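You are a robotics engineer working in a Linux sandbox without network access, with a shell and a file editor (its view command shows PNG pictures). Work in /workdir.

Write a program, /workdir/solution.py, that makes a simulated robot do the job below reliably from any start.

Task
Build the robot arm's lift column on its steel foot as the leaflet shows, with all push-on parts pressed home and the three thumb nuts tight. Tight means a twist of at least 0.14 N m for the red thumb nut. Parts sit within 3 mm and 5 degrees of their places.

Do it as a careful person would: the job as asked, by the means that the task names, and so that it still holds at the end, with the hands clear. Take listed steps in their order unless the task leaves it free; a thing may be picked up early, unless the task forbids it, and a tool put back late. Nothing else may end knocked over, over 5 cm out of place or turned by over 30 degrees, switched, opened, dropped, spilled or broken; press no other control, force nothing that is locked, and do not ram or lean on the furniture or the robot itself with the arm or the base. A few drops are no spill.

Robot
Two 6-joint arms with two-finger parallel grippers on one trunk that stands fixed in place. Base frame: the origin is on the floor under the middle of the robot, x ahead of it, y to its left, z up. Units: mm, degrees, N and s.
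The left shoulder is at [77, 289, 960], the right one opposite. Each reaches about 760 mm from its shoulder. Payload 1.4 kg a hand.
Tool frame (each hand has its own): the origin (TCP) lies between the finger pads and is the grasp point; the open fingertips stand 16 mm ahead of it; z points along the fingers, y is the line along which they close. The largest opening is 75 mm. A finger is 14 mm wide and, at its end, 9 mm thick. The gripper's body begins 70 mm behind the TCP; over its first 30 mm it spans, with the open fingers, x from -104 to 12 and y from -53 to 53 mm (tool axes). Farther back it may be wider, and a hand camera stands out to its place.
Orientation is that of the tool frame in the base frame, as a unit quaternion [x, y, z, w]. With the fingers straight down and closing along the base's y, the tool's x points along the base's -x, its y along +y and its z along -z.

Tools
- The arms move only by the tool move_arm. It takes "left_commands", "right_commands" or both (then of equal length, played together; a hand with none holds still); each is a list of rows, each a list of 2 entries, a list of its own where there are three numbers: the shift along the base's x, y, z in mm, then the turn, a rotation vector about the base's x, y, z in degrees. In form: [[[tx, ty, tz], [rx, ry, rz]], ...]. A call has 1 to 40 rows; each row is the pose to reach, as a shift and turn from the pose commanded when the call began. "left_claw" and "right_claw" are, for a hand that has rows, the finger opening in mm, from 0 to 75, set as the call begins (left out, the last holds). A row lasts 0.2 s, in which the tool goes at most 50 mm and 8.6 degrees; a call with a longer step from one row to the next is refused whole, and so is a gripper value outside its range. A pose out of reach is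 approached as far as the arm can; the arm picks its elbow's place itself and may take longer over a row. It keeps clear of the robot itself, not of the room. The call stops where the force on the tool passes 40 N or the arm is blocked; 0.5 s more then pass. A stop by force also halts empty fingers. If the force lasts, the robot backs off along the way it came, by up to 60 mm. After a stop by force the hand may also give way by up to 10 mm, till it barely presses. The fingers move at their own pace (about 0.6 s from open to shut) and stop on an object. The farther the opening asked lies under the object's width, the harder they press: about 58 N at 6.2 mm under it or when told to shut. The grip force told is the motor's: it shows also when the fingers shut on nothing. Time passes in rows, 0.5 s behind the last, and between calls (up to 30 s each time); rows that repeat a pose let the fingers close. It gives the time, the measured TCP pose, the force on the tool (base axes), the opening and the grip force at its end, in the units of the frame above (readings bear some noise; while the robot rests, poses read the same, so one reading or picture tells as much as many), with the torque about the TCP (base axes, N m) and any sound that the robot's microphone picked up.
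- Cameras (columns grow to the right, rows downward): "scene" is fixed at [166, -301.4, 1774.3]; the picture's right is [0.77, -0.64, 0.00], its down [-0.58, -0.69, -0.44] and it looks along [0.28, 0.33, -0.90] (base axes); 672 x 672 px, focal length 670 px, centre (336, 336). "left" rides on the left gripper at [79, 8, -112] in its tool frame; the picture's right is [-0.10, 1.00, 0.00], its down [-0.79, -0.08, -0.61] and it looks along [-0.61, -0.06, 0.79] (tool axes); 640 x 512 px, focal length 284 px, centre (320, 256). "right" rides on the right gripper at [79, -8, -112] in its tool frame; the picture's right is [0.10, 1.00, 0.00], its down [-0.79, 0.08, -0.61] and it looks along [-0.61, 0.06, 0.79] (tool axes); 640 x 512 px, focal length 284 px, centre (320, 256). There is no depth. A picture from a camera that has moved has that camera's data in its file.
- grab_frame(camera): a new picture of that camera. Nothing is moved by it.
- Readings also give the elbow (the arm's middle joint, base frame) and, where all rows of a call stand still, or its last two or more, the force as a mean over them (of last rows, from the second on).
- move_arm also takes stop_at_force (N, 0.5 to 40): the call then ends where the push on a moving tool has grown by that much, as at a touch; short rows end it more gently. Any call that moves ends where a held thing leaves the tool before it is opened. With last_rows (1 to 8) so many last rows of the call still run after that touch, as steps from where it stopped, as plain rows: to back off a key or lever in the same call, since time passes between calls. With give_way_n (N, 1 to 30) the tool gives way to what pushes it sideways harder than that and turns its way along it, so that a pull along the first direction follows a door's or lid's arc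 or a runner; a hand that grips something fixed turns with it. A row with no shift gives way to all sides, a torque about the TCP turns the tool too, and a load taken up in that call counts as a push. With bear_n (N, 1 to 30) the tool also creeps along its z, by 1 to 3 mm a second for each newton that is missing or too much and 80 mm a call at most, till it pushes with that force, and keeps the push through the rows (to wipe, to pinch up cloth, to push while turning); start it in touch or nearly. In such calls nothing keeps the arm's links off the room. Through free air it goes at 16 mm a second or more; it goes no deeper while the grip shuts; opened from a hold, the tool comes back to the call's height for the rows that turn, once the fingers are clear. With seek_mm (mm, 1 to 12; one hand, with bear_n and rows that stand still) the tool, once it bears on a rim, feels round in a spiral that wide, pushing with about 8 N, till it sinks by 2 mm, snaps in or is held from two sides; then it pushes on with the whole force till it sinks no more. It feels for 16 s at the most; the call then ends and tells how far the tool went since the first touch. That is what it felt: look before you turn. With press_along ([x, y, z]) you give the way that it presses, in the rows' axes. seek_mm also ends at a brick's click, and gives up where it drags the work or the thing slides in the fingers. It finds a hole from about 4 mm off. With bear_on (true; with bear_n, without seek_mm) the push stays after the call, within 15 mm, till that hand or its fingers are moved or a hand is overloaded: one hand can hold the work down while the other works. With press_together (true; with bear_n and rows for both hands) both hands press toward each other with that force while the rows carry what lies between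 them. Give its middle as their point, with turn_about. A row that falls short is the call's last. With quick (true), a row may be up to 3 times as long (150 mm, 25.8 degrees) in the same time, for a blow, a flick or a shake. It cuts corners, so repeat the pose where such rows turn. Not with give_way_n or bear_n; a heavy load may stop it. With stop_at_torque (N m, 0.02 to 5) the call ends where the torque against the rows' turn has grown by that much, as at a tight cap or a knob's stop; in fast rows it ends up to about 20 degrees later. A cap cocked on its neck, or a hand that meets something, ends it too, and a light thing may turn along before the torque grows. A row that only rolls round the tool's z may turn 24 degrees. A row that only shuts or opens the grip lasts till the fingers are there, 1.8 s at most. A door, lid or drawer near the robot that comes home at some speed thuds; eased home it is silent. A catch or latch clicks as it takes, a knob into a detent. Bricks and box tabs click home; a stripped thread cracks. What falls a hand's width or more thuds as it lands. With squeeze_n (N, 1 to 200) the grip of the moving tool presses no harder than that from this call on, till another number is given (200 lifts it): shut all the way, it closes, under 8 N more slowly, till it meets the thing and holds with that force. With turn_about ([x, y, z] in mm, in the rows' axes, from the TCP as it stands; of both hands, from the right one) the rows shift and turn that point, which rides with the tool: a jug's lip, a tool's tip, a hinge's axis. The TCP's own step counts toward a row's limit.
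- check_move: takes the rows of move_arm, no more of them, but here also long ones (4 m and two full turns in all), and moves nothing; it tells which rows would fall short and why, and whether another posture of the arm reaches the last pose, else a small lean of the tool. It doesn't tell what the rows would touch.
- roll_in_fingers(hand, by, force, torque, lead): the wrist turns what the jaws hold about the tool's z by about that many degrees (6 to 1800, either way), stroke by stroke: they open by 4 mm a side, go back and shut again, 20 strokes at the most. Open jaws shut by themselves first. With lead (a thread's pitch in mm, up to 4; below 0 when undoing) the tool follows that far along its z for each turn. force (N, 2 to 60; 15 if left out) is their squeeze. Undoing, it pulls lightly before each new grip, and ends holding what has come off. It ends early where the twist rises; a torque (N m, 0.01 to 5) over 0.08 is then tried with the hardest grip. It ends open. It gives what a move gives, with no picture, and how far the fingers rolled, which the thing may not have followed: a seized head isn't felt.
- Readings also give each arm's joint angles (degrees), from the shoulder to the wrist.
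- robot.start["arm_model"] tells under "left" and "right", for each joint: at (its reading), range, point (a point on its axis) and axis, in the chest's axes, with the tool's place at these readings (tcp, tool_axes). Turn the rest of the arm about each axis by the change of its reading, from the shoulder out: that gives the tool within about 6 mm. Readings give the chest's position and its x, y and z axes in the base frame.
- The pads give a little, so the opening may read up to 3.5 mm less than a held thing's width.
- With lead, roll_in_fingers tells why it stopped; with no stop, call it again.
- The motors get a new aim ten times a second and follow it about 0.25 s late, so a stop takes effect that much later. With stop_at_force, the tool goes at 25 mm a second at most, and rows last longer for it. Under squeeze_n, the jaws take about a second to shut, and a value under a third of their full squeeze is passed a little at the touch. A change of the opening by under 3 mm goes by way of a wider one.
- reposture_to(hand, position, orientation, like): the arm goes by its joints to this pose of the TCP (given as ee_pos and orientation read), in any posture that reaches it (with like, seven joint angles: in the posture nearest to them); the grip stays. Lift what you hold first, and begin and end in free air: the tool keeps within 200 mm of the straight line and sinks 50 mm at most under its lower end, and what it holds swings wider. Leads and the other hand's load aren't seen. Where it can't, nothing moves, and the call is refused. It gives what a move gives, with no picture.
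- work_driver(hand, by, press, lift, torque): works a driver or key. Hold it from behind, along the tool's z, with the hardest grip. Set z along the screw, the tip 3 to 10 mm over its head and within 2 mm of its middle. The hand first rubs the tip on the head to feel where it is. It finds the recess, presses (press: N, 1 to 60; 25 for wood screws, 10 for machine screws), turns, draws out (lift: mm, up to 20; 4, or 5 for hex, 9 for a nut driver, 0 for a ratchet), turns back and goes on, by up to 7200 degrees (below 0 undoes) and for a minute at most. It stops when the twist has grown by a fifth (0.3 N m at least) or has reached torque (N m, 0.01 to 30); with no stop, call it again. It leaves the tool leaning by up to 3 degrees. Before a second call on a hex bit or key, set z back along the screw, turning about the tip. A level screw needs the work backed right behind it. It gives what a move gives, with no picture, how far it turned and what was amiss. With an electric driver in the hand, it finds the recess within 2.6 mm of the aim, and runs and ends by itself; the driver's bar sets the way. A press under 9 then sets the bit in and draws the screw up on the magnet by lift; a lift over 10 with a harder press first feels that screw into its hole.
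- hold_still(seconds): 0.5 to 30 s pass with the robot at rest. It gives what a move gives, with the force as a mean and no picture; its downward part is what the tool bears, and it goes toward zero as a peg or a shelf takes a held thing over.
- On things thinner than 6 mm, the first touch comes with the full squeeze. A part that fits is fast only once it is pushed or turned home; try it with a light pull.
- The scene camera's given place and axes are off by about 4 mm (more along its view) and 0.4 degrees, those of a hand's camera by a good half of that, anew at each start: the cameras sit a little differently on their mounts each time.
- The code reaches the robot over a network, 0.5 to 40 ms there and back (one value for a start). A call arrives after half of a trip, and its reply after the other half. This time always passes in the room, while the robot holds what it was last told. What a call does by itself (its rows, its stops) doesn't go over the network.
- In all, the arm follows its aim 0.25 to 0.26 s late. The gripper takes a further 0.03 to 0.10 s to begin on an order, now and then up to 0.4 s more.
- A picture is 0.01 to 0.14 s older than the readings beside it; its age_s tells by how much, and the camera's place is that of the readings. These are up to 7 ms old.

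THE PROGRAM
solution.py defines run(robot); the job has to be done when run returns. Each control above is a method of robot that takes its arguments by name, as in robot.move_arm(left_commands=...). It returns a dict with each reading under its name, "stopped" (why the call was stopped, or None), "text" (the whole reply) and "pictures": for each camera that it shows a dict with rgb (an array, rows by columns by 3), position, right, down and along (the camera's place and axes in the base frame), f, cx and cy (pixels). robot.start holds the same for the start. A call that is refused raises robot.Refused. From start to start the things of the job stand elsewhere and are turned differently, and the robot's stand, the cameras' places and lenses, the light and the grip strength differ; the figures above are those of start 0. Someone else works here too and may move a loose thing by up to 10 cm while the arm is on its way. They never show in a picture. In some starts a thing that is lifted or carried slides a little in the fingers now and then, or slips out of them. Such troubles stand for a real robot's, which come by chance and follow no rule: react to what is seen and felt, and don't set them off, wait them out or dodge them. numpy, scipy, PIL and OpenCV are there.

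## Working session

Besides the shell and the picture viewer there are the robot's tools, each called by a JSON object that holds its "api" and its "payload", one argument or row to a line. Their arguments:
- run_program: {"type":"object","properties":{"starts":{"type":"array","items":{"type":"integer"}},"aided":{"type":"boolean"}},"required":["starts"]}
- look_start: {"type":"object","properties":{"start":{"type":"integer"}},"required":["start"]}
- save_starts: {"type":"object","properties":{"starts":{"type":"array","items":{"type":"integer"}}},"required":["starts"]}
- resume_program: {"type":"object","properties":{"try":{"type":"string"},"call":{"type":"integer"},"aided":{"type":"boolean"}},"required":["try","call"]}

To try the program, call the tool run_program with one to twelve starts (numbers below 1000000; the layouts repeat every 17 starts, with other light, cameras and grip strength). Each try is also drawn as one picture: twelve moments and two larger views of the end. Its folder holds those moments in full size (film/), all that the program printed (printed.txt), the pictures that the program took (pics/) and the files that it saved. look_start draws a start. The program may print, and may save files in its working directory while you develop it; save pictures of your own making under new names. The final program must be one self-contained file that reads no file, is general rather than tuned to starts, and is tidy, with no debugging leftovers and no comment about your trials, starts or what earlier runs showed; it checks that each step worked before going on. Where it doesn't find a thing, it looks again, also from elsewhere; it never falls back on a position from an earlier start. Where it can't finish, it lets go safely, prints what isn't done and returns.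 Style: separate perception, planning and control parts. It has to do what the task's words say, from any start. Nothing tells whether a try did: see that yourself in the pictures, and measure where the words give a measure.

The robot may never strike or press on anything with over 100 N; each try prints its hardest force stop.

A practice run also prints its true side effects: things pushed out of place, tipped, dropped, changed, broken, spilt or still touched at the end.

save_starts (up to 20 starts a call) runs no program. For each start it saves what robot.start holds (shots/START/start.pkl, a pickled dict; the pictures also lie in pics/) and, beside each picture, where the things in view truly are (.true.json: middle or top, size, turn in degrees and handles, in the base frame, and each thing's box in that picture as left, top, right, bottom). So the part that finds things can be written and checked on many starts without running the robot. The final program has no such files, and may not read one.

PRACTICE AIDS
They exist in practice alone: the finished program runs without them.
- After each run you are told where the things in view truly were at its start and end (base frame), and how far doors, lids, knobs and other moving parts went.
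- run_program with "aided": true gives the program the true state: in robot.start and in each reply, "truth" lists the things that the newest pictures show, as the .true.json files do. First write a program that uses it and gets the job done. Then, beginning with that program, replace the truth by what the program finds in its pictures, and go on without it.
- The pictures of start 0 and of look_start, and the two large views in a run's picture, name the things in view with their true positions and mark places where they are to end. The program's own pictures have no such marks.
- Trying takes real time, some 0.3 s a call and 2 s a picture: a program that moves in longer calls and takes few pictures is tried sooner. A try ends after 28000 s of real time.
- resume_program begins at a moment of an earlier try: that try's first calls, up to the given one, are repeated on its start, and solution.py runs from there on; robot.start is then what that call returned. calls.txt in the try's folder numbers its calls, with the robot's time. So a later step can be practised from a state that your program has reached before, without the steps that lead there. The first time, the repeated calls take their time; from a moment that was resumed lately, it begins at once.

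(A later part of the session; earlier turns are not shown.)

```bash
cd /workdir; ls -l --time-style=full-iso runs/*/printed.txt runs/*/solution.py; cat runs/*start1/printed.txt
```

```text
-rw-r--r-- 1 agent agent 3653 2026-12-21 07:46:59.487649734 +0000 runs/002_start0/printed.txt
-rw-r--r-- 1 agent agent 1342 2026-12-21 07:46:25.891649360 +0000 runs/002_start0/solution.py
-rw-r--r-- 1 agent agent 9145 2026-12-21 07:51:53.831653014 +0000 runs/003_start1/printed.txt
-rw-r--r-- 1 agent agent 1307 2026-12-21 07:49:28.200697472 +0000 runs/003_start1/solution.py
-rw-r--r-- 1 agent agent 8520 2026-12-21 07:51:35.052790129 +0000 runs/003_start13/printed.txt
-rw-r--r-- 1 agent agent 1307 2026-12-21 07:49:29.580136611 +0000 runs/003_start13/solution.py
-rw-r--r-- 1 agent agent 9091 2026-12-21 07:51:52.278634083 +0000 runs/003_start4/printed.txt
-rw-r--r-- 1 agent agent 1307 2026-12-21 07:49:30.394163813 +0000 runs/003_start4/solution.py
left t 2.0 cmd [270.6  72.1 980. ] err [ 0.8  0.2 -0.1] [0.  0.1 0.2] dq [-0.2  0.2 -0.2 -0.   0.   0.2] F [-2.9, 2.6, -1.8] w 75.1
left t 3.2 cmd [311.3  28.1 975. ] err [-0.9 -0.4 -1. ] [0.1 0.  0.2] dq [ 0.1  0.   0.2 -0.1  0.1  0.3] F [-0.4, -0.1, -0.7] w 75.1
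left t 4.2 cmd [352. -16. 975.] err [-0.1 -0.1  0.9] [0.1 0.3 0. ] dq [ 0.   0.3 -0.5  0.5  0.   0.1] F [-3.1, 3.0, -0.8] w 75.1
left t 5.7 cmd [352. -16. 970.] err [ 0.3 -0.5  0.3] [ 0.2  0.1 -0.2] dq [ 0.   0.2 -0.4  0.3 -0.  -0.2] F [-1.9, 2.2, -2.9] w 75.1
left t 8.1 cmd [352. -16. 970.] err [-0.2 -0.5  0.7] [-0.1 -0.2 -0.1] dq [ 0.1 -0.2  0.1 -0.1  0.1  0. ] F [-3.3, 0.8, -1.3] w 75.1
left t 9.6 cmd [379.1 -45.4 970. ] err [-1.1  0.1 -0.3] [ 0.3  0.2 -0. ] dq [ 0.1  0.1 -0.3  0.5  0.1  0. ] F [1.7, -0.3, 0.1] w 75.1
left t 11.8 cmd [311.3  28.1 965. ] err [ 0.6 -0.7 -0.2] [-0.1 -0.1 -0.4] dq [-0.   0.1 -0.  -0.2 -0.1 -0.5] F [-2.1, 2.0, -2.1] w 75.1
left t 15.3 cmd [311.3  28.1 965. ] err [ 0.2 -0.2  0.1] [ 0.3 -0.2 -0. ] dq [ 0.1  0.2 -0.2  0.2  0.3  0.1] F [-2.0, 2.1, -0.4] w 75.1
left t 17.5 cmd [284.1  57.4 970. ] err [-0.1 -0.3  0. ] [ 0.2  0.3 -0.1] dq [ 0.   0.4 -0.4  0.5 -0.1  0. ] F [1.9, -1.5, -0.2] w 75.1
left t 18.7 cmd [270.6  72.1 980. ] err [0.1 0.8 0.6] [ 0.1 -0.1 -0.1] dq [-0.1 -0.1  0.   0.1  0.1 -0.2] F [-2.4, 2.8, -1.7] w 75.1
left t 20.6 cmd [250. 300. 990.] err [ 0.3 -1.1  0.3] [ 0.1 -0.1  0.3] dq [ 0.3 -0.1  0.  -0.1  0.1  0.5] F [-1.8, -0.7, -1.0] w 75.1
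right t 22.5 cmd [266.  -99.7 980. ] err [-1.6 -1.2  0.5] [ 0.1  0.  -0.3] dq [-0.  -0.4  0.4  0.1 -0.1  0.2] F [-1.4, -1.4, 0.0] w 74.9
right t 23.7 cmd [309.  -57.8 975. ] err [-1.2  0.6  0.4] [-0.1  0.2 -0.3] dq [ 0.2  0.1 -0.1  0.3  0.   0.4] F [-1.6, -2.3, -0.2] w 74.9
right t 24.7 cmd [352. -16. 975.] err [-1.1 -0.4  0.2] [-0.1  0.1 -0.1] dq [ 0.1 -0.1  0.2  0.   0.   0.1] F [-2.4, -3.7, -2.1] w 74.9
right t 26.3 cmd [352. -16. 970.] err [-0.8  0.3  0.2] [ 0.  -0.  -0.1] dq [ 0.1 -0.1  0.   0.   0.   0.1] F [-3.8, -2.7, -1.7] w 74.9
right t 28.7 cmd [352. -16. 970.] err [-0.1 -0.5  0.3] [0.3 0.  0. ] dq [-0.2 -0.3  0.2 -0.2 -0.3 -0.1] F [-1.3, -1.3, -1.5] w 74.9
right t 30.2 cmd [380.7  11.9 970. ] err [-0.8 -1.6  0.3] [-0.4 -0.1 -0.2] dq [ 0.1 -0.2  0.1  0.3  0.5  0.1] F [-2.9, -1.8, 0.1] w 74.9
right t 32.4 cmd [309.  -57.8 965. ] err [ 0.8 -0.8 -0.1] [ 0.  -0.3 -0.2] dq [-0.  -0.1  0.3 -0.4  0.2  0.1] F [2.9, 3.1, 1.2] w 74.9
right t 35.9 cmd [309.  -57.8 965. ] err [-0.3  0.   0.5] [ 0.1 -0.2  0.4] dq [ 0.1 -0.2  0.2 -0.2  0.1 -0.2] F [-1.8, -1.8, -1.3] w 74.9
right t 38.1 cmd [280.3 -85.7 970. ] err [-0.3 -1.  -0.4] [-0.3 -0.  -0. ] dq [ 0.1 -0.  -0.   0.2  0.2  0. ] F [2.1, 1.7, 1.4] w 74.9
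right t 39.2 cmd [266.  -99.7 980. ] err [-0.7 -0.3 -0.5] [ 0.  -0.   0.1] dq [-0.  -0.1  0.3 -0.1  0.  -0.1] F [-2.8, -1.7, -1.0] w 74.9
right t 41.2 cmd [ 250. -300.  990.] err [-0.6  1.1 -0.3] [-0.2  0.  -0.2] dq [ 0.4 -0.1  0.2 -0.1  0.2  0.6] F [-1.0, 0.8, -1.6] w 74.9
left t 43.6 cmd [512.   76.6 970. ] err [-0.8  0.5  1.3] [0.  0.1 0.1] dq [-0.   0.1 -0.3  0.4  0.   0.1] F [-6.2, 1.6, -1.8] w 75.1
left t 45.0 cmd [512.   76.6 847. ] err [0.6 0.2 1.4] [-0.1 -0.2 -0. ] dq [-0.1 -0.3  0.3 -0.3  0.  -0.1] F [-7.2, 3.9, -0.2] w 75.1
left t 46.3 cmd [512.   76.6 970. ] err [ 0.6  0.  -0.9] [ 0.1  0.3 -0.1] dq [-0.   0.6 -0.8  0.5 -0.1 -0.1] F [6.2, -2.5, 1.9] w 75.1
left t 48.5 cmd [280. 250. 990.] err [ 0.2  0.4 -0.3] [0.1 0.  0. ] dq [-0.   0.1  0.  -0.1  0.1  0.1] F [2.3, 1.0, 1.6] w 75.1
left t 50.0 cmd [325.5 208.7 970. ] err [ 0.3 -0.   1.1] [ 0.1 -0.1  0. ] dq [ 0.   0.1 -0.3  0.2  0.1  0. ] F [2.0, -0.1, 1.1] w 75.1
left t 51.5 cmd [325.5 208.7 805. ] err [-0.4  0.9  0.5] [-0.1 -0.2  0. ] dq [-0.2 -0.4  0.4 -0.2  0.  -0.1] F [0.1, -0.5, 2.0] w 75.1
left t 53.1 cmd [325.5 208.7 970. ] err [-0.9  0.2  0.1] [-0.1  0.3 -0.2] dq [-0.1 -0.  -0.1  0.3 -0.2 -0.1] F [-1.3, -0.3, -2.1] w 75.1
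left t 54.6 cmd [280. 250. 990.] err [ 0.3 -0.5  0.3] [ 0.2  0.  -0.3] dq [ 0.3  0.2 -0.2  0.1  0.2 -0. ] F [-3.6, 0.9, -2.3] w 75.1
right t 56.3 cmd [ 456.  -289.7  970. ] err [-2.2 -0.3 -0.4] [-0.1  0.2 -0.1] dq [ 0.  -0.3  0.4  0.   0.2  0.1] F [-1.2, -1.0, -0.1] w 74.9
right t 57.6 cmd [ 456.  -289.7  819. ] err [-1.8  0.1  0.6] [-0.  0.  0.] dq [ 0.  -0.3  0.4 -0.1  0.   0.1] F [-1.6, -0.6, 0.4] w 74.9
right t 59.1 cmd [ 456.  -289.7  970. ] err [-0.5  0.7 -0.2] [-0.1  0.   0. ] dq [ 0.1  0.  -0.1  0.1  0.2  0.1] F [-0.5, 0.2, -1.7] w 74.9
right t 60.6 cmd [ 280. -250.  990.] err [ 0.  -0.8 -0.2] [-0.1 -0.1 -0.1] dq [-0.1 -0.1  0.1 -0.1  0.1 -0.1] F [1.4, 0.2, 1.7] w 74.9
left t 62.4 cmd [490.9 238.6 970. ] err [-0.7  0.4  0.1] [0.2 0.3 0. ] dq [-0.   0.1 -0.3  0.4  0.1 -0. ] F [-5.1, 0.6, -1.7] w 75.1
left t 63.9 cmd [490.9 238.6 801. ] err [-0.1  0.   0.8] [-0.  -0.2  0.1] dq [-0.  -0.3  0.4 -0.3  0.   0. ] F [0.1, 0.8, 1.4] w 75.1
left t 65.5 cmd [490.9 238.6 970. ] err [ 0.1 -0.6 -0.2] [-0.1  0.1 -0. ] dq [-0.   0.1 -0.2  0.1 -0.1 -0. ] F [4.4, -0.6, 1.4] w 75.1
left t 67.3 cmd [280. 250. 990.] err [0.6 0.3 0.2] [ 0.1 -0.2 -0.3] dq [ 0.1 -0.   0.  -0.2  0.2 -0.2] F [2.8, 0.3, 2.7] w 75.1
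right t 68.9 cmd [ 447.7 -198.5  970. ] err [-0.5 -0.7  0.3] [-0.1  0.1 -0.3] dq [ 0.  -0.1 -0.1  0.2  0.2  0.3] F [-4.6, -1.1, -1.6] w 74.9
right t 70.4 cmd [ 447.7 -198.5  795. ] err [ 0.  -1.   2.3] [-0.   0.  -0.1] dq [-0.2 -0.1 -0.3  0.5  0.  -0. ] F [0.1, -0.2, 1.2] w 74.9
right t 72.0 cmd [ 447.7 -198.5  970. ] err [ 1.  -0.7  0.2] [-0.1 -0.2 -0.1] dq [-0.1  0.   0.  -0.2  0.2 -0. ] F [2.0, -0.4, 0.3] w 74.9
right t 73.5 cmd [ 280. -250.  990.] err [ 0.5 -0.6  0.7] [-0.3 -0.3  0.3] dq [ 0.2 -0.  -0.2  0.   0.4 -0.2] F [2.6, 0.5, 1.3] w 74.9
right t 75.2 cmd [ 448.3 -143.3  970. ] err [-1.4 -0.8 -0.3] [-0.2  0.4 -0.2] dq [ 0.  -0.  -0.   0.4  0.1  0.2] F [-3.9, -1.7, -1.9] w 74.9
right t 76.7 cmd [ 448.3 -143.3  803. ] err [-0.8 -1.1  0.8] [-0.1 -0.1  0.1] dq [-0.1 -0.3  0.4 -0.1  0.1 -0.1] F [-3.2, -0.6, 1.3] w 74.9
right t 78.3 cmd [ 448.3 -143.3  970. ] err [-0.1 -1.  -1.1] [ 0.1  0.1 -0. ] dq [-0.2 -0.   0.3 -0.1 -0.1 -0.1] F [-2.2, -0.3, -2.6] w 74.9
right t 80.1 cmd [ 280. -250.  990.] err [ 0.3 -0.3  0.2] [-0.2  0.   0.2] dq [ 0.1  0.1 -0.1  0.   0.2 -0.1] F [-1.8, 0.8, -0.9] w 74.9
right t 81.4 cmd [ 253.  -296.8  970. ] err [-0.4 -0.3  0.5] [-0.4  0.4 -0.3] dq [ 0.3  0.3 -0.3  0.3  0.5  0.3] F [1.3, 0.8, 2.4] w 74.9
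  !! None [('right hand out of reach, approached as far as the arm can', "row 2 (row 2: the arm would meet the robot's body; short by 11.0 mm and 1.0 degrees)")]
right t 82.5 cmd [ 253.  -296.8  823. ] err [-0.5 -0.9 85.1] [ 0.1 -8.5  0.1] dq [ -0.1 -19.3  -7.3  18.    0.   -0.2] F [-2.6, 0.8, -1.2] w 74.9
right t 83.4 cmd [ 253.  -296.8  970. ] err [-0.3  0.3 -0.8] [ 0.   0.4 -0.1] dq [ 0.1  0.3 -0.   0.1  0.1  0.1] F [-1.1, -0.5, -1.6] w 74.9
right t 84.8 cmd [ 280. -250.  990.] err [-0.5  0.2 -0.8] [-0.1  0.   0.2] dq [ 0.2 -0.1  0.3 -0.2  0.1 -0. ] F [-2.4, -0.5, -1.0] w 74.9
right t 86.3 cmd [ 266.6 -240.2  970. ] err [ 0.9  0.4 -1.4] [ 0.   0.  -0.3] dq [ 0.1  0.2  0.2 -0.4  0.1  0.5] F [3.3, -0.5, 1.8] w 74.9
right t 87.6 cmd [ 266.6 -240.2  812. ] err [ 0.3 -0.2 -1.4] [-0.  -0.1 -0.1] dq [-0.   0.1  0.3 -0.6  0.1  0.2] F [-2.1, 0.3, 0.8] w 74.9
right t 89.0 cmd [ 266.6 -240.2  970. ] err [-0.1  0.7 -2.3] [-0.   0.2 -0.1] dq [ 0.3  0.2  0.5 -0.5  0.1  0.3] F [-0.5, -0.9, -0.7] w 74.9
right t 90.5 cmd [ 280. -250.  990.] err [-0.3  0.3 -1. ] [0. 0. 0.] dq [ 0.1 -0.   0.2 -0.2  0.   0.1] F [-0.9, 0.4, -0.9] w 74.9
right t 93.0 cmd [501.6 -39.9 970. ] err [0.3 1.1 0.2] [-0.  -0.3 -0.1] dq [ 0.1  0.1 -0.1 -0.2  0.3  0.2] F [-6.2, -4.5, -2.0] w 74.9
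right t 93.7 cmd [501.6 -39.9 950. ] err [ 0.3  0.2 -1.4] [-0.1 -0.  -0.2] dq [ 0.1  0.   0.2 -0.2  0.2  0.2] F [6.8, 4.1, 1.8] w 74.9
right t 94.5 cmd [501.6 -39.9 970. ] err [-0.   0.6 -1.1] [ 0.1 -0.2 -0.1] dq [ 0.1 -0.3  1.  -0.8  0.2  0.2] F [-4.7, -3.4, -2.8] w 74.9
right t 96.6 cmd [ 280. -250.  990.] err [ 1.   0.6 -0.2] [-0.1 -0.1 -0.1] dq [ 0.1  0.2 -0.1 -0.2  0.1  0.2] F [-0.6, -0.2, -1.1] w 74.9
right t 99.0 cmd [245. -56. 970.] err [-0.   0.8 -0.4] [ 0.2  0.1 -0.1] dq [-0.1  0.   0.1 -0.3 -0.3  0.1] F [1.5, 0.7, 1.2] w 74.9
right t 100.1 cmd [245. -56. 950.] err [1.2 0.2 0. ] [ 0.   0.  -0.1] dq [-0.1  0.1 -0.1 -0.1  0.  -0. ] F [-2.1, -3.0, -1.1] w 74.9
right t 101.2 cmd [245. -56. 970.] err [-0.1  0.7 -0.9] [-0.2  0.1 -0.1] dq [ 0.1  0.3 -0.1  0.   0.   0.2] F [-0.2, 0.0, -0.4] w 74.9
right t 103.6 cmd [ 280. -250.  990.] err [-0.2  0.9 -0.5] [ 0.3 -0.1  0.1] dq [ 0.1 -0.1  0.3 -0.4 -0.3 -0.1] F [-2.0, 0.1, -0.7] w 74.9
right t 105.3 cmd [ 513.8 -200.9  970. ] err [-1.7 -0.6  0.2] [-0.1  0.  -0.2] dq [-0.  -0.3  0.4  0.   0.1  0.2] F [3.5, -1.0, 1.6] w 74.9
right t 106.8 cmd [ 513.8 -200.9  800. ] err [-0.4  1.7  0.2] [ 0.1 -0.  -0.1] dq [ 0.2  0.  -0.1  0.1  0.   0.3] F [-5.0, -1.5, 0.6] w 74.9
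right t 108.4 cmd [ 513.8 -200.9  970. ] err [ 0.6  0.4 -1.6] [-0.   0.3 -0.2] dq [-0.   0.4 -0.3  0.2  0.   0.2] F [0.5, 0.3, -1.7] w 74.9
right t 110.1 cmd [ 280. -250.  990.] err [ 0.6  0.8 -1.1] [-0.2 -0.2  0. ] dq [ 0.3 -0.   0.2 -0.4  0.3  0.3] F [2.8, 0.6, 1.8] w 74.9
```

```bash
cd /workdir; cat > dev/mont.py <<'EOF'
import cv2, numpy as np, pickle
def montage(ims,cols,path,labels=None):
    h=max(i.shape[0] for i in ims); w=max(i.shape[1] for i in ims)
    rows=(len(ims)+cols-1)//cols
    M=np.zeros((rows*h,cols*w,3),np.uint8)
    for k,i in enumerate(ims):
        y,x=(k//cols)*h,(k%cols)*w
        M[y:y+i.shape[0],x:x+i.shape[1]]=i
        if labels: cv2.putText(M,str(labels[k]),(x+3,y+14),0,0.5,(255,255,0),1,cv2.LINE_AA)
    cv2.imwrite(path,M[...,::-1])
EOF
cd dev; python3 -c "
from mont import *
L=pickle.load(open('../runs/003_start1/log.pkl','rb'))
ims=[l['pic']['rgb'] for l in L if l['tag']=='foot']
montage([ims[i] for i in (0,2,3,5,6,7,8,10,12)],3,'../tmp/a.png',[0,2,3,5,6,7,8,10,12])
ims=[];lab=[]
for s in (1,4,13):
  L=pickle.load(open(f'../runs/003_start{s}/log.pkl','rb'))
  for l in L:
    if l['tag'] not in ('foot','') and s==1:
        ims.append(cv2.resize(l['pic']['rgb'][60:260,220:420],None,fx=2,fy=2,interpolation=cv2.INTER_CUBIC)); lab.append(l['tag'])
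montage(ims,5,'../tmp/b.png',lab)
"
```

```text
(no output)
```

View /workdir/tmp/a.png

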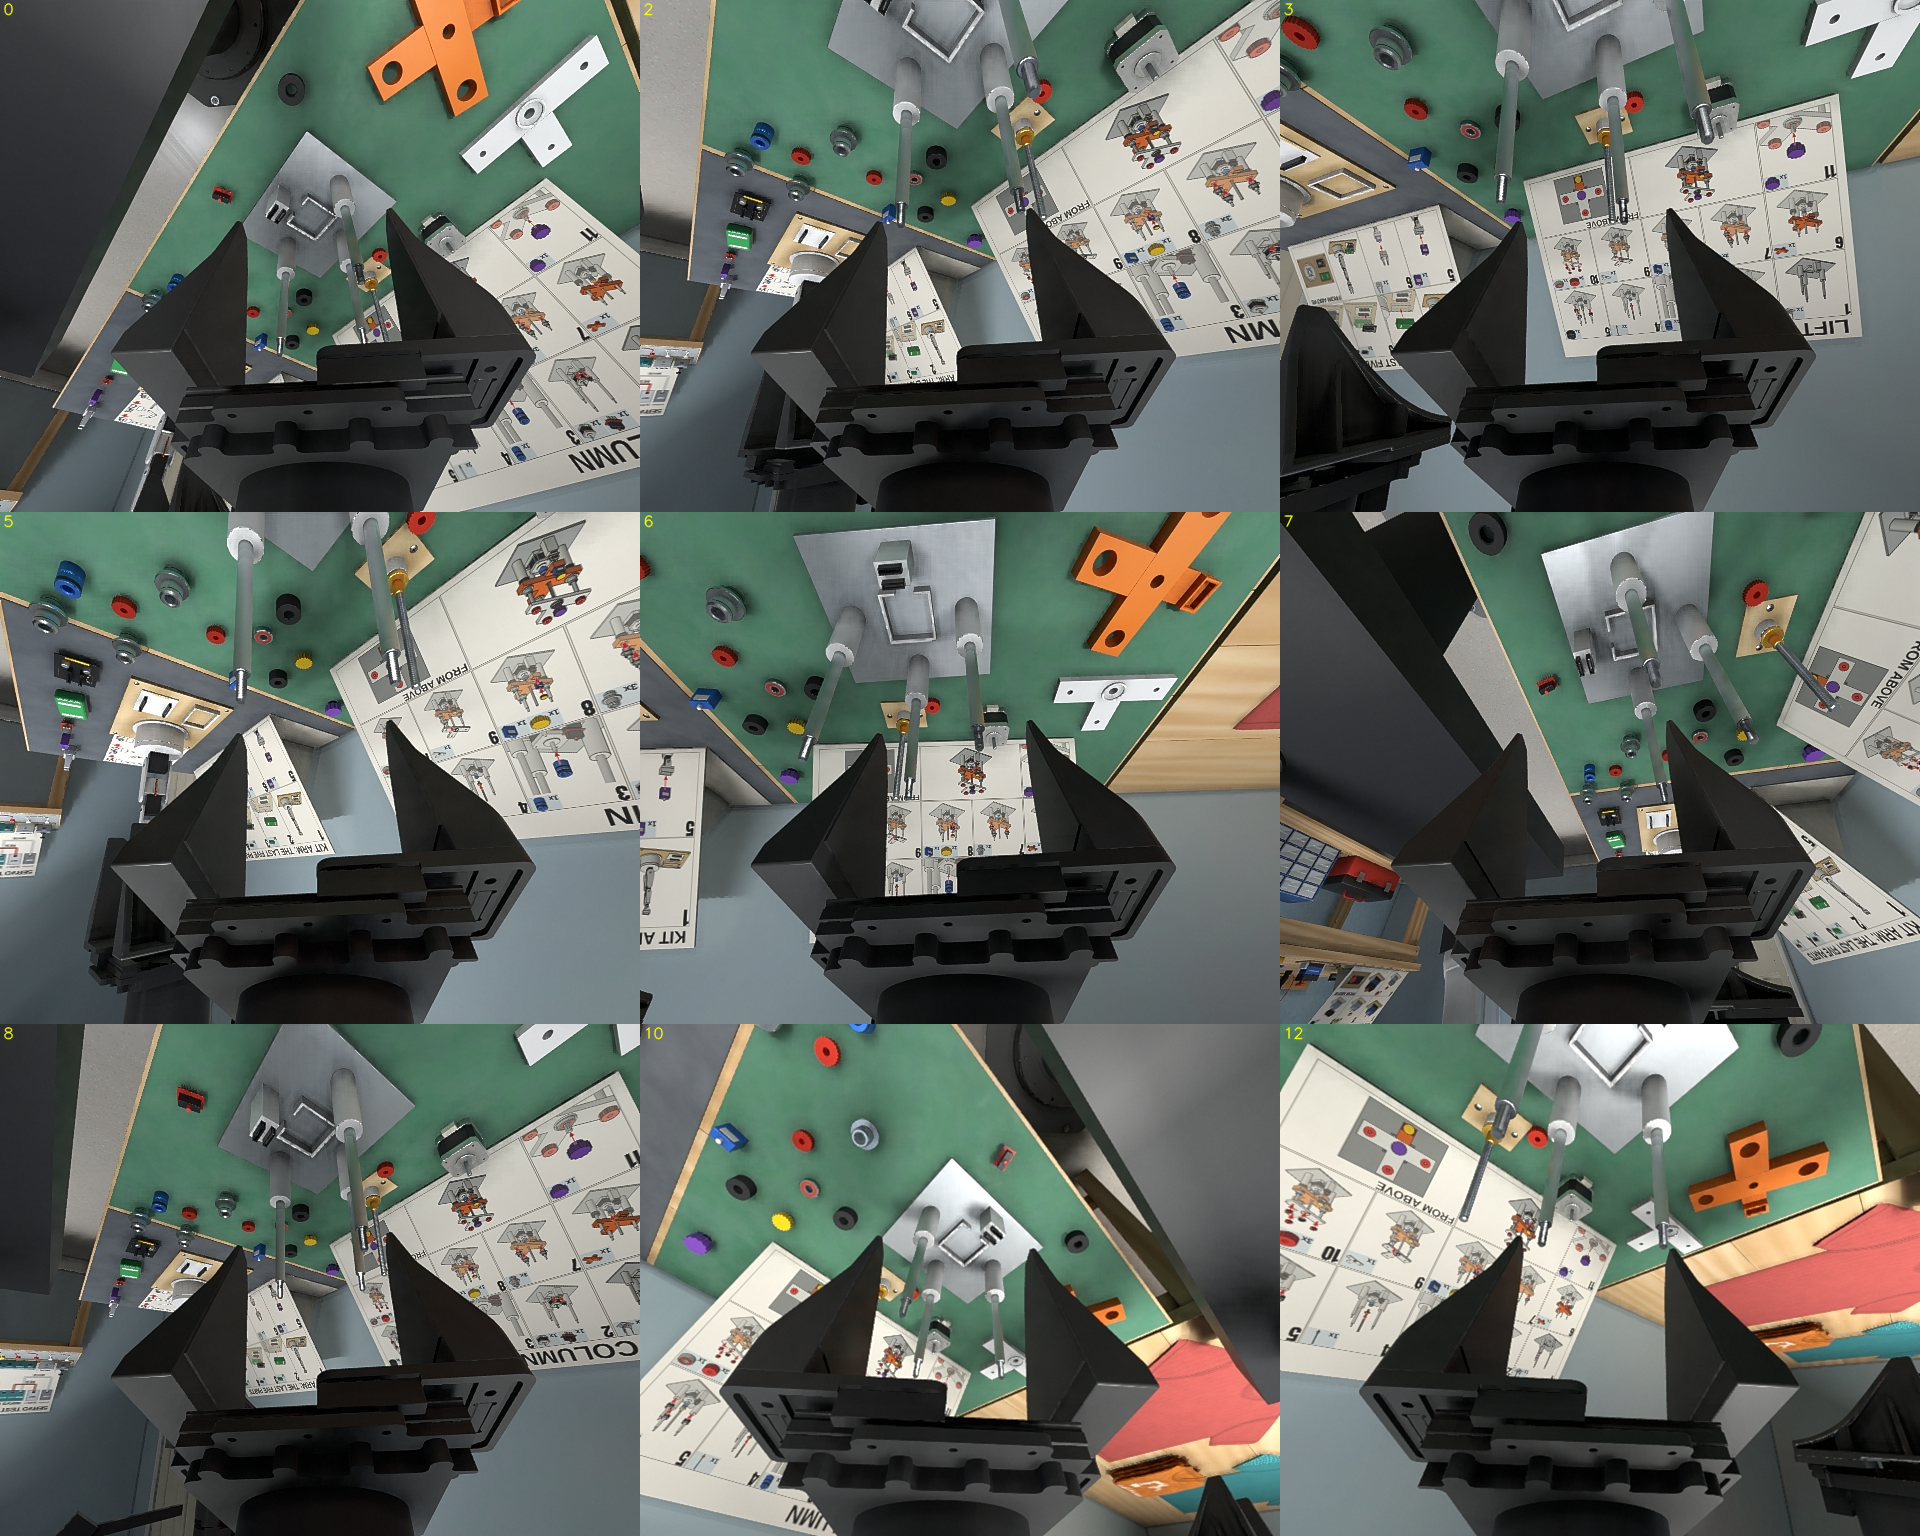

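View /workdir/tmp/b.png

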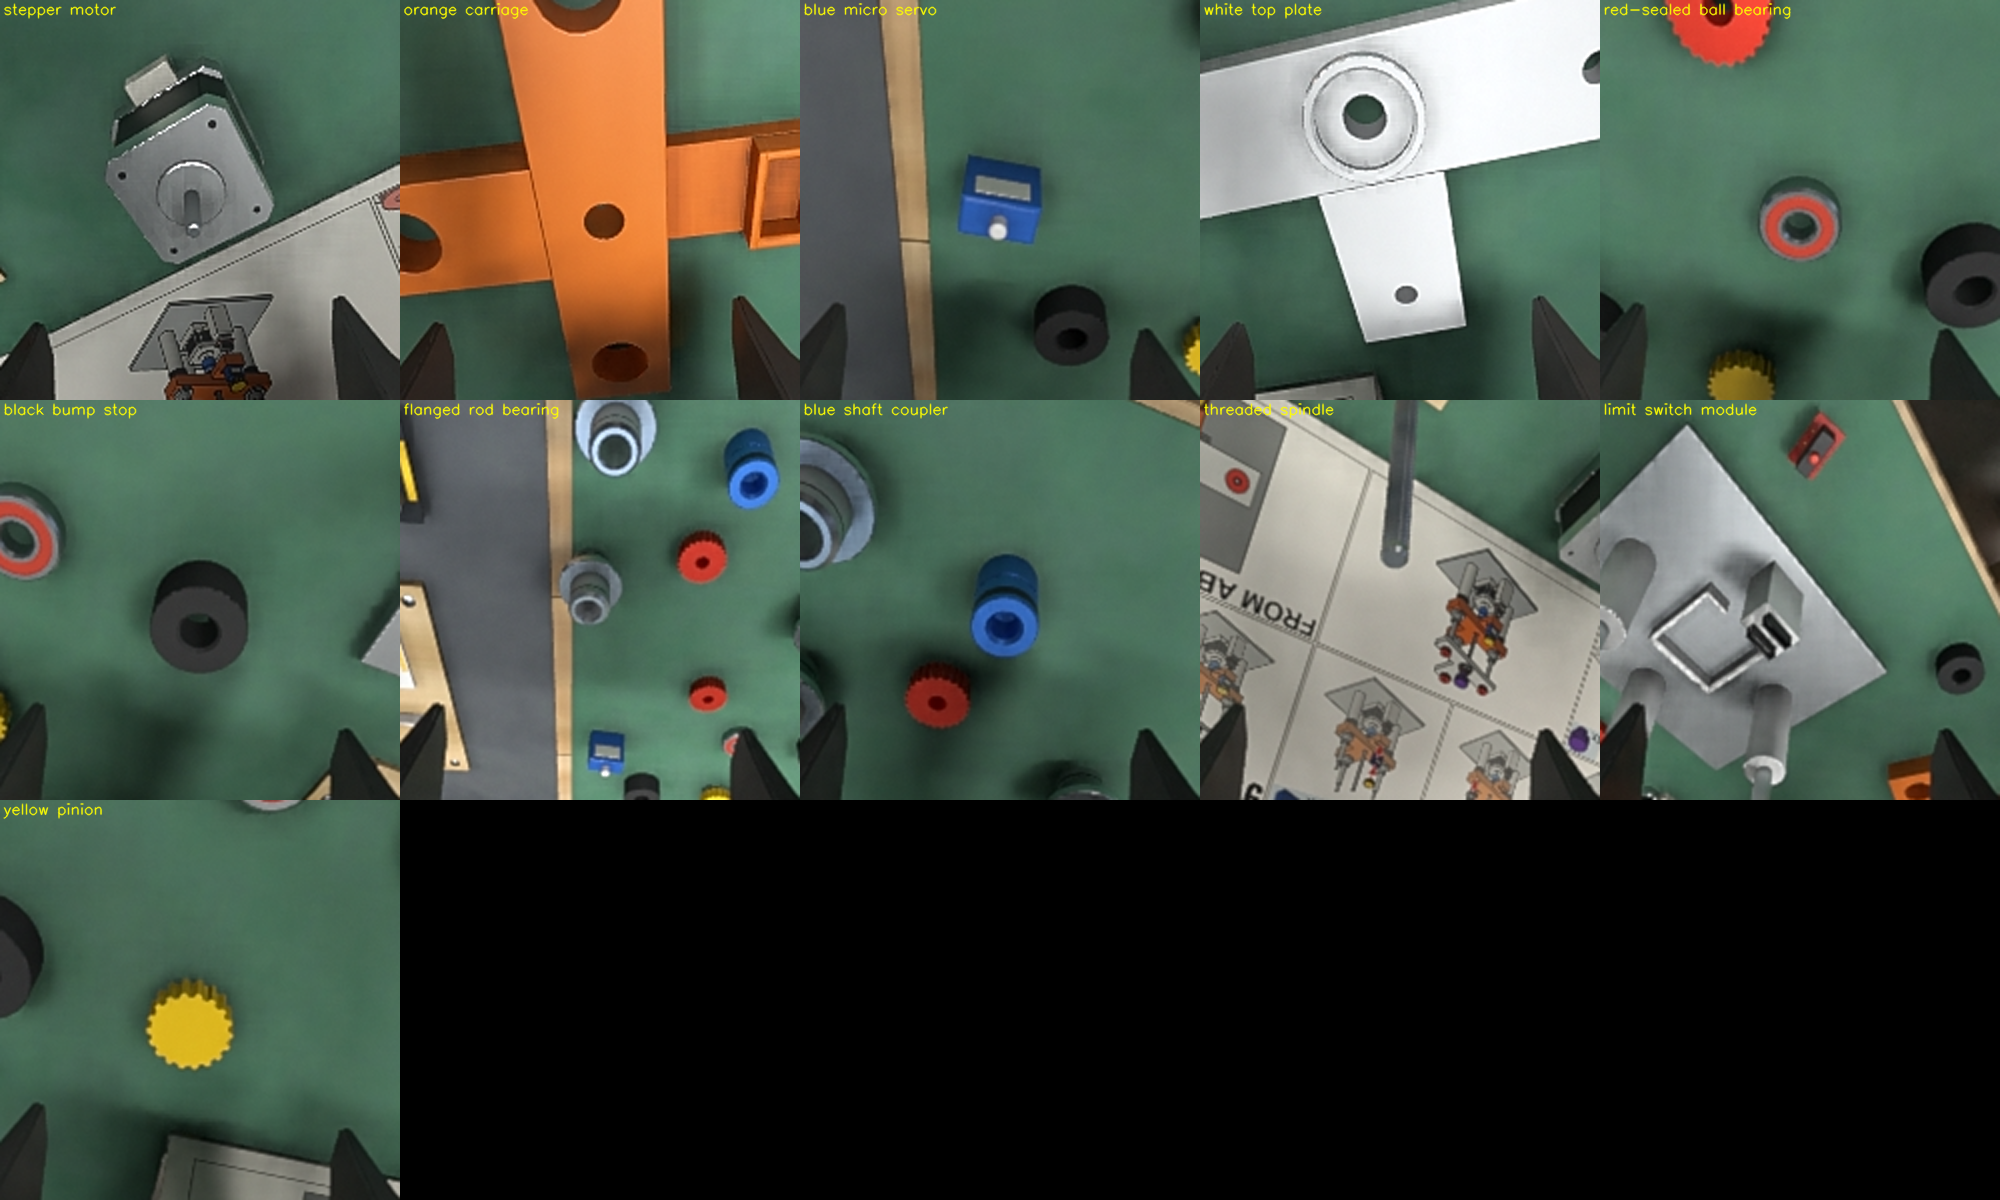

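```bash
cd /workdir/dev; python3 -c "
from mont import *
L=pickle.load(open('../runs/003_start1/log.pkl','rb'))
ims=[l['pic']['rgb'] for l in L if l['tag']=='foot']
a=cv2.resize(ims[6][0:300,130:380],None,fx=4,fy=4,interpolation=cv2.INTER_CUBIC)
b=cv2.resize(ims[7][0:300,250:500],None,fx=4,fy=4,interpolation=cv2.INTER_CUBIC)
montage([a,b],2,'../tmp/a.png')
"
```

```text
(no output)
```

View /workdir/tmp/a.png

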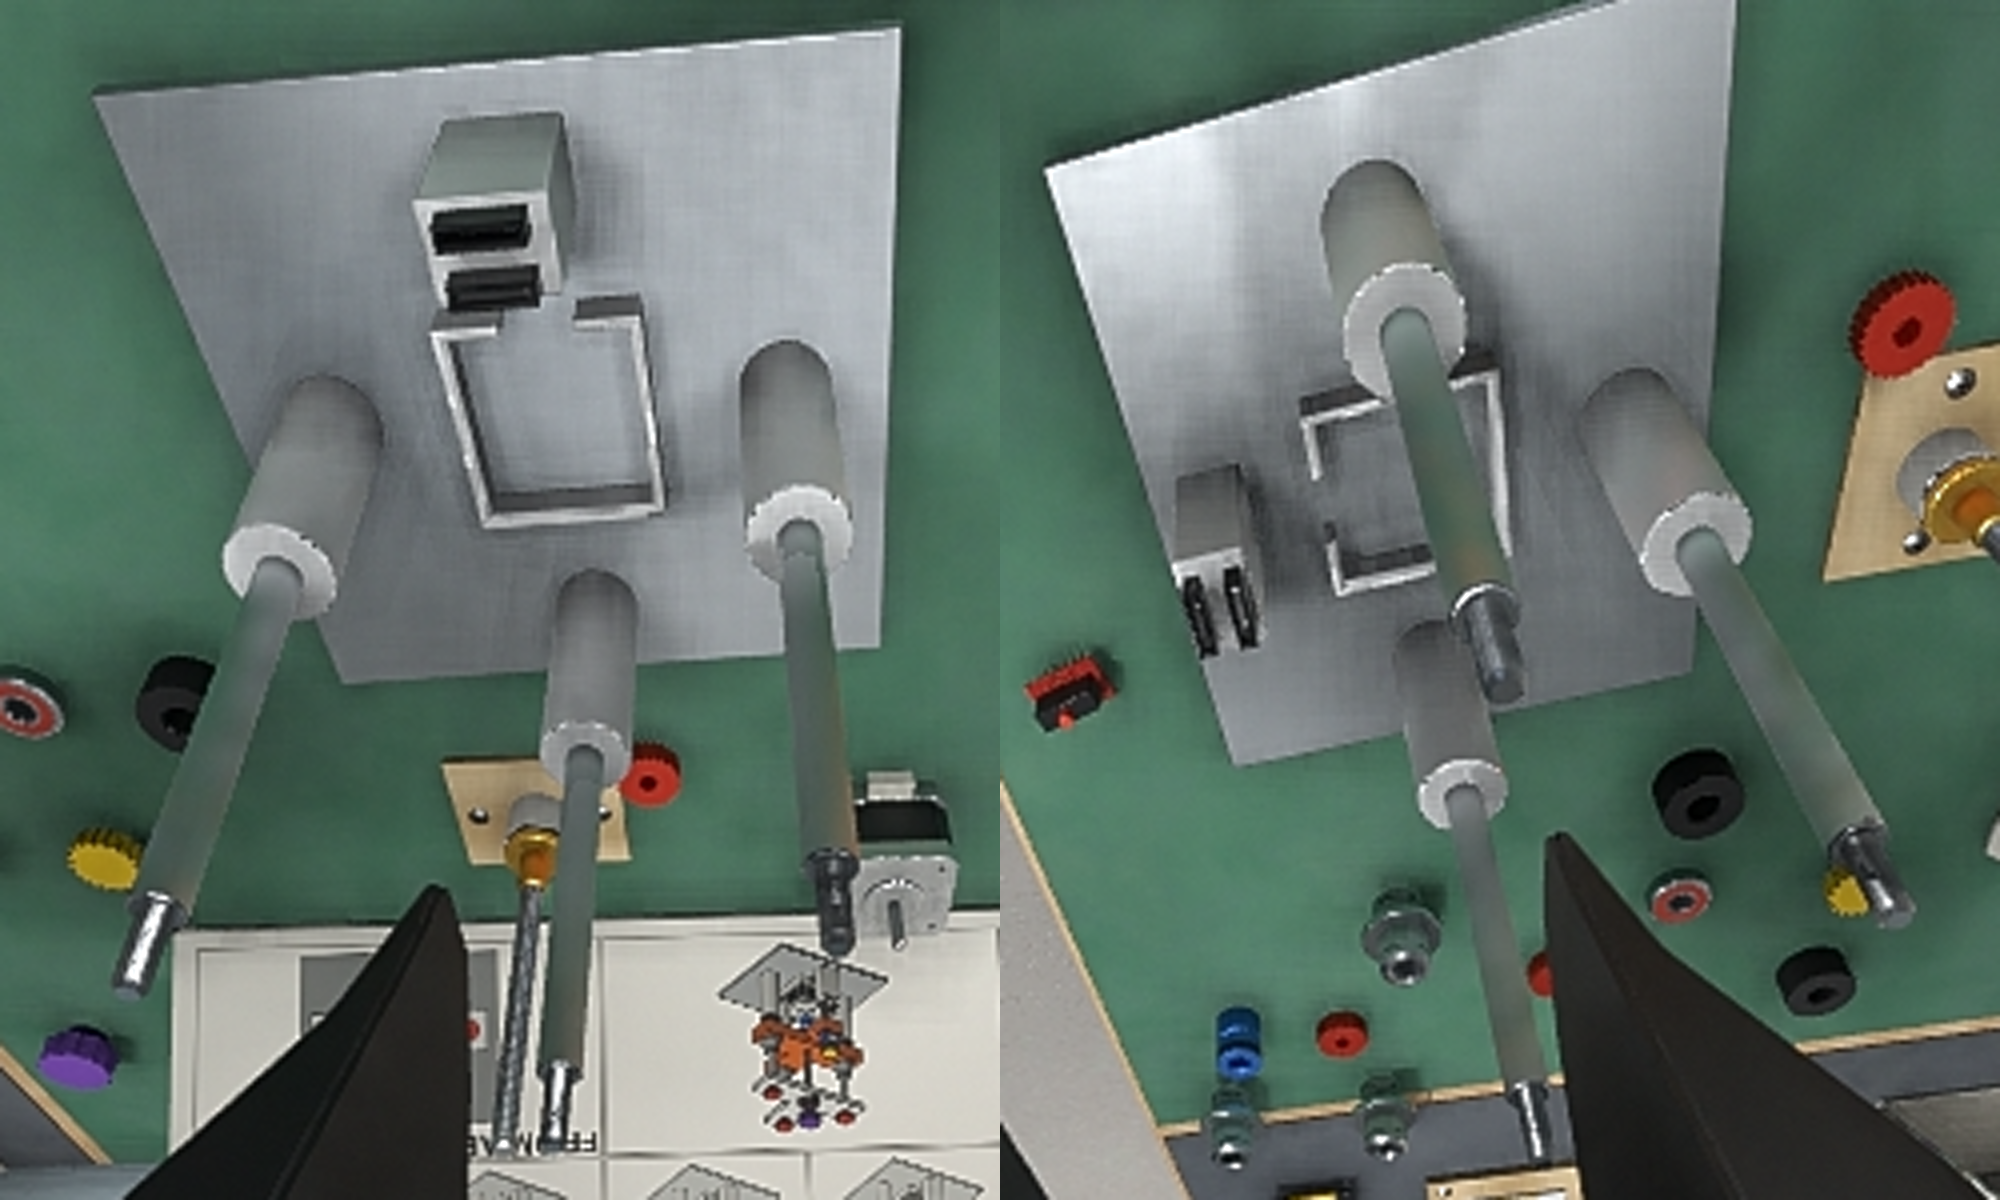

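```bash
cd /workdir/dev; cat > init_foot.py <<'EOF'
from mont import *
from scipy.optimize import least_squares
from scipy.spatial.transform import Rotation as Rot
np.set_printoptions(precision=1,suppress=True,linewidth=190)
L=pickle.load(open('../runs/003_start1/log.pkl','rb'))
P=[l['pic'] for l in L if l['tag']=='foot']
a={'c0':(95,97),'c1':(901,28),'c2':(879,646),'c3':(343,683),'sA':(279,570),'sB':(586,757),'sC':(799,535),'rA':(160,908),'rB':(561,1072),'rC':(831,863),'tA':(127,992),'tB':(553,1145),'tC':(838,940),
 'w0':(415,201),'w1':(545,190),'w2':(562,290),'p0':(430,333),'p1':(642,315),'p2':(664,511),'p3':(483,528),'h0':(433,232),'h1':(527,226),'h2':(450,296),'h3':(539,290),'g1':(577,322),'g0':(500,328)}
b={'c1':(1045,170),'c0':(1235,765),'c3':(1690,671),'sA':(1463,793),'sB':(1697,545),'sC':(1405,328),'rA':(1528,1090),'rB':(1856,843),'rC':(1486,613),'tA':(1538,1155),'tB':(1893,910),'tC':(1505,685),
 'w1':(1175,558),'w2':(1240,548),'p1':(1304,420),'p2':(1495,370),'p0':(1337,594),'h1':(1190,585),'h0':(1207,650),'h3':(1233,575),'h2':(1249,642),'g1':(1316,478),'g0':(1331,545)}
a={k:np.array([v[0]/4+130,v[1]/4]) for k,v in a.items()}; b={k:np.array([(v[0]-1000)/4+250,v[1]/4]) for k,v in b.items()}
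Rf=Rot.from_euler('z',-87,degrees=True).as_matrix(); tf=np.array([352,-16,742.])
keys=list(a)
def cam(p,x):
    R=Rot.from_rotvec(x[:3]).as_matrix()@np.stack([p['right'],p['down'],p['along']],1); return R,p['position']+x[3:6]
def proj(p,x,X):
    R,t=cam(p,x); Y=R.T@(Rf@X+tf-t); return Y[:2]/Y[2]*p['f']+[320,256]
fix={'c0':(85,-75),'c1':(-85,-75),'c2':(-85,75),'c3':(85,75)}
def res(x):
    r=[]
    for i,k in enumerate(keys):
        X=x[13+3*i:16+3*i]
        if k in fix: r+=list(10*(X-[*fix[k],x[12]]))
        if k[0]=='t': r.append(10*(X[2]-192))
        r+=list(proj(P[6],x[:6],X)-a[k])
        if k in b: r+=list(proj(P[7],x[6:12],X)-b[k])
        r+=list(X*1e-5)
    return np.array(r)
s=least_squares(res,np.zeros(13+3*len(keys)))
print(s.cost,np.degrees(s.x[:3]),s.x[3:6],np.degrees(s.x[6:9]),s.x[9:13])
for i,k in enumerate(keys): print(k,s.x[13+3*i:16+3*i])
EOF
python3 init_foot.py
```

```text
3.9029938525042907 [ 1.2 -1.7  2.9] [-4.5 -9.6  2.5] [ 1.9 -0.7  3.2] [-4.9  0.1 11.8  8.1]
c0 [ 85.  -75.    8.1]
c1 [-85.  -75.    8.1]
c2 [-85.   75.    8.1]
c3 [85.  75.   8.1]
sA [61.2 -4.1 72.7]
sB [ 1.6 55.4 74. ]
sC [-57.8  -3.5  72.9]
rA [ 62.1  -3.4 174.3]
rB [  2.9  56.3 174.8]
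rC [-56.1  -3.  174.5]
tA [ 62.6  -3.7 192. ]
tB [  3.1  56.5 192. ]
tC [-55.9  -3.  192. ]
w0 [ 27.7 -46.7  -8.5]
w1 [-11.3 -65.6  50.5]
w2 [-11.5 -49.   53. ]
p0 [ 25.6 -29.3  19.5]
p1 [-24.2 -29.3  20. ]
p2 [-23.8  19.6  18.8]
p3 [25.9 20.8 18.3]
h0 [ 10.2 -63.1  59.3]
h1 [ -7.8 -62.6  58.5]
h2 [ 10.  -52.1  59.8]
h3 [ -7.8 -51.5  58.6]
g1 [ -8.9 -29.   20. ]
g0 [  9.6 -28.9  20. ]
```

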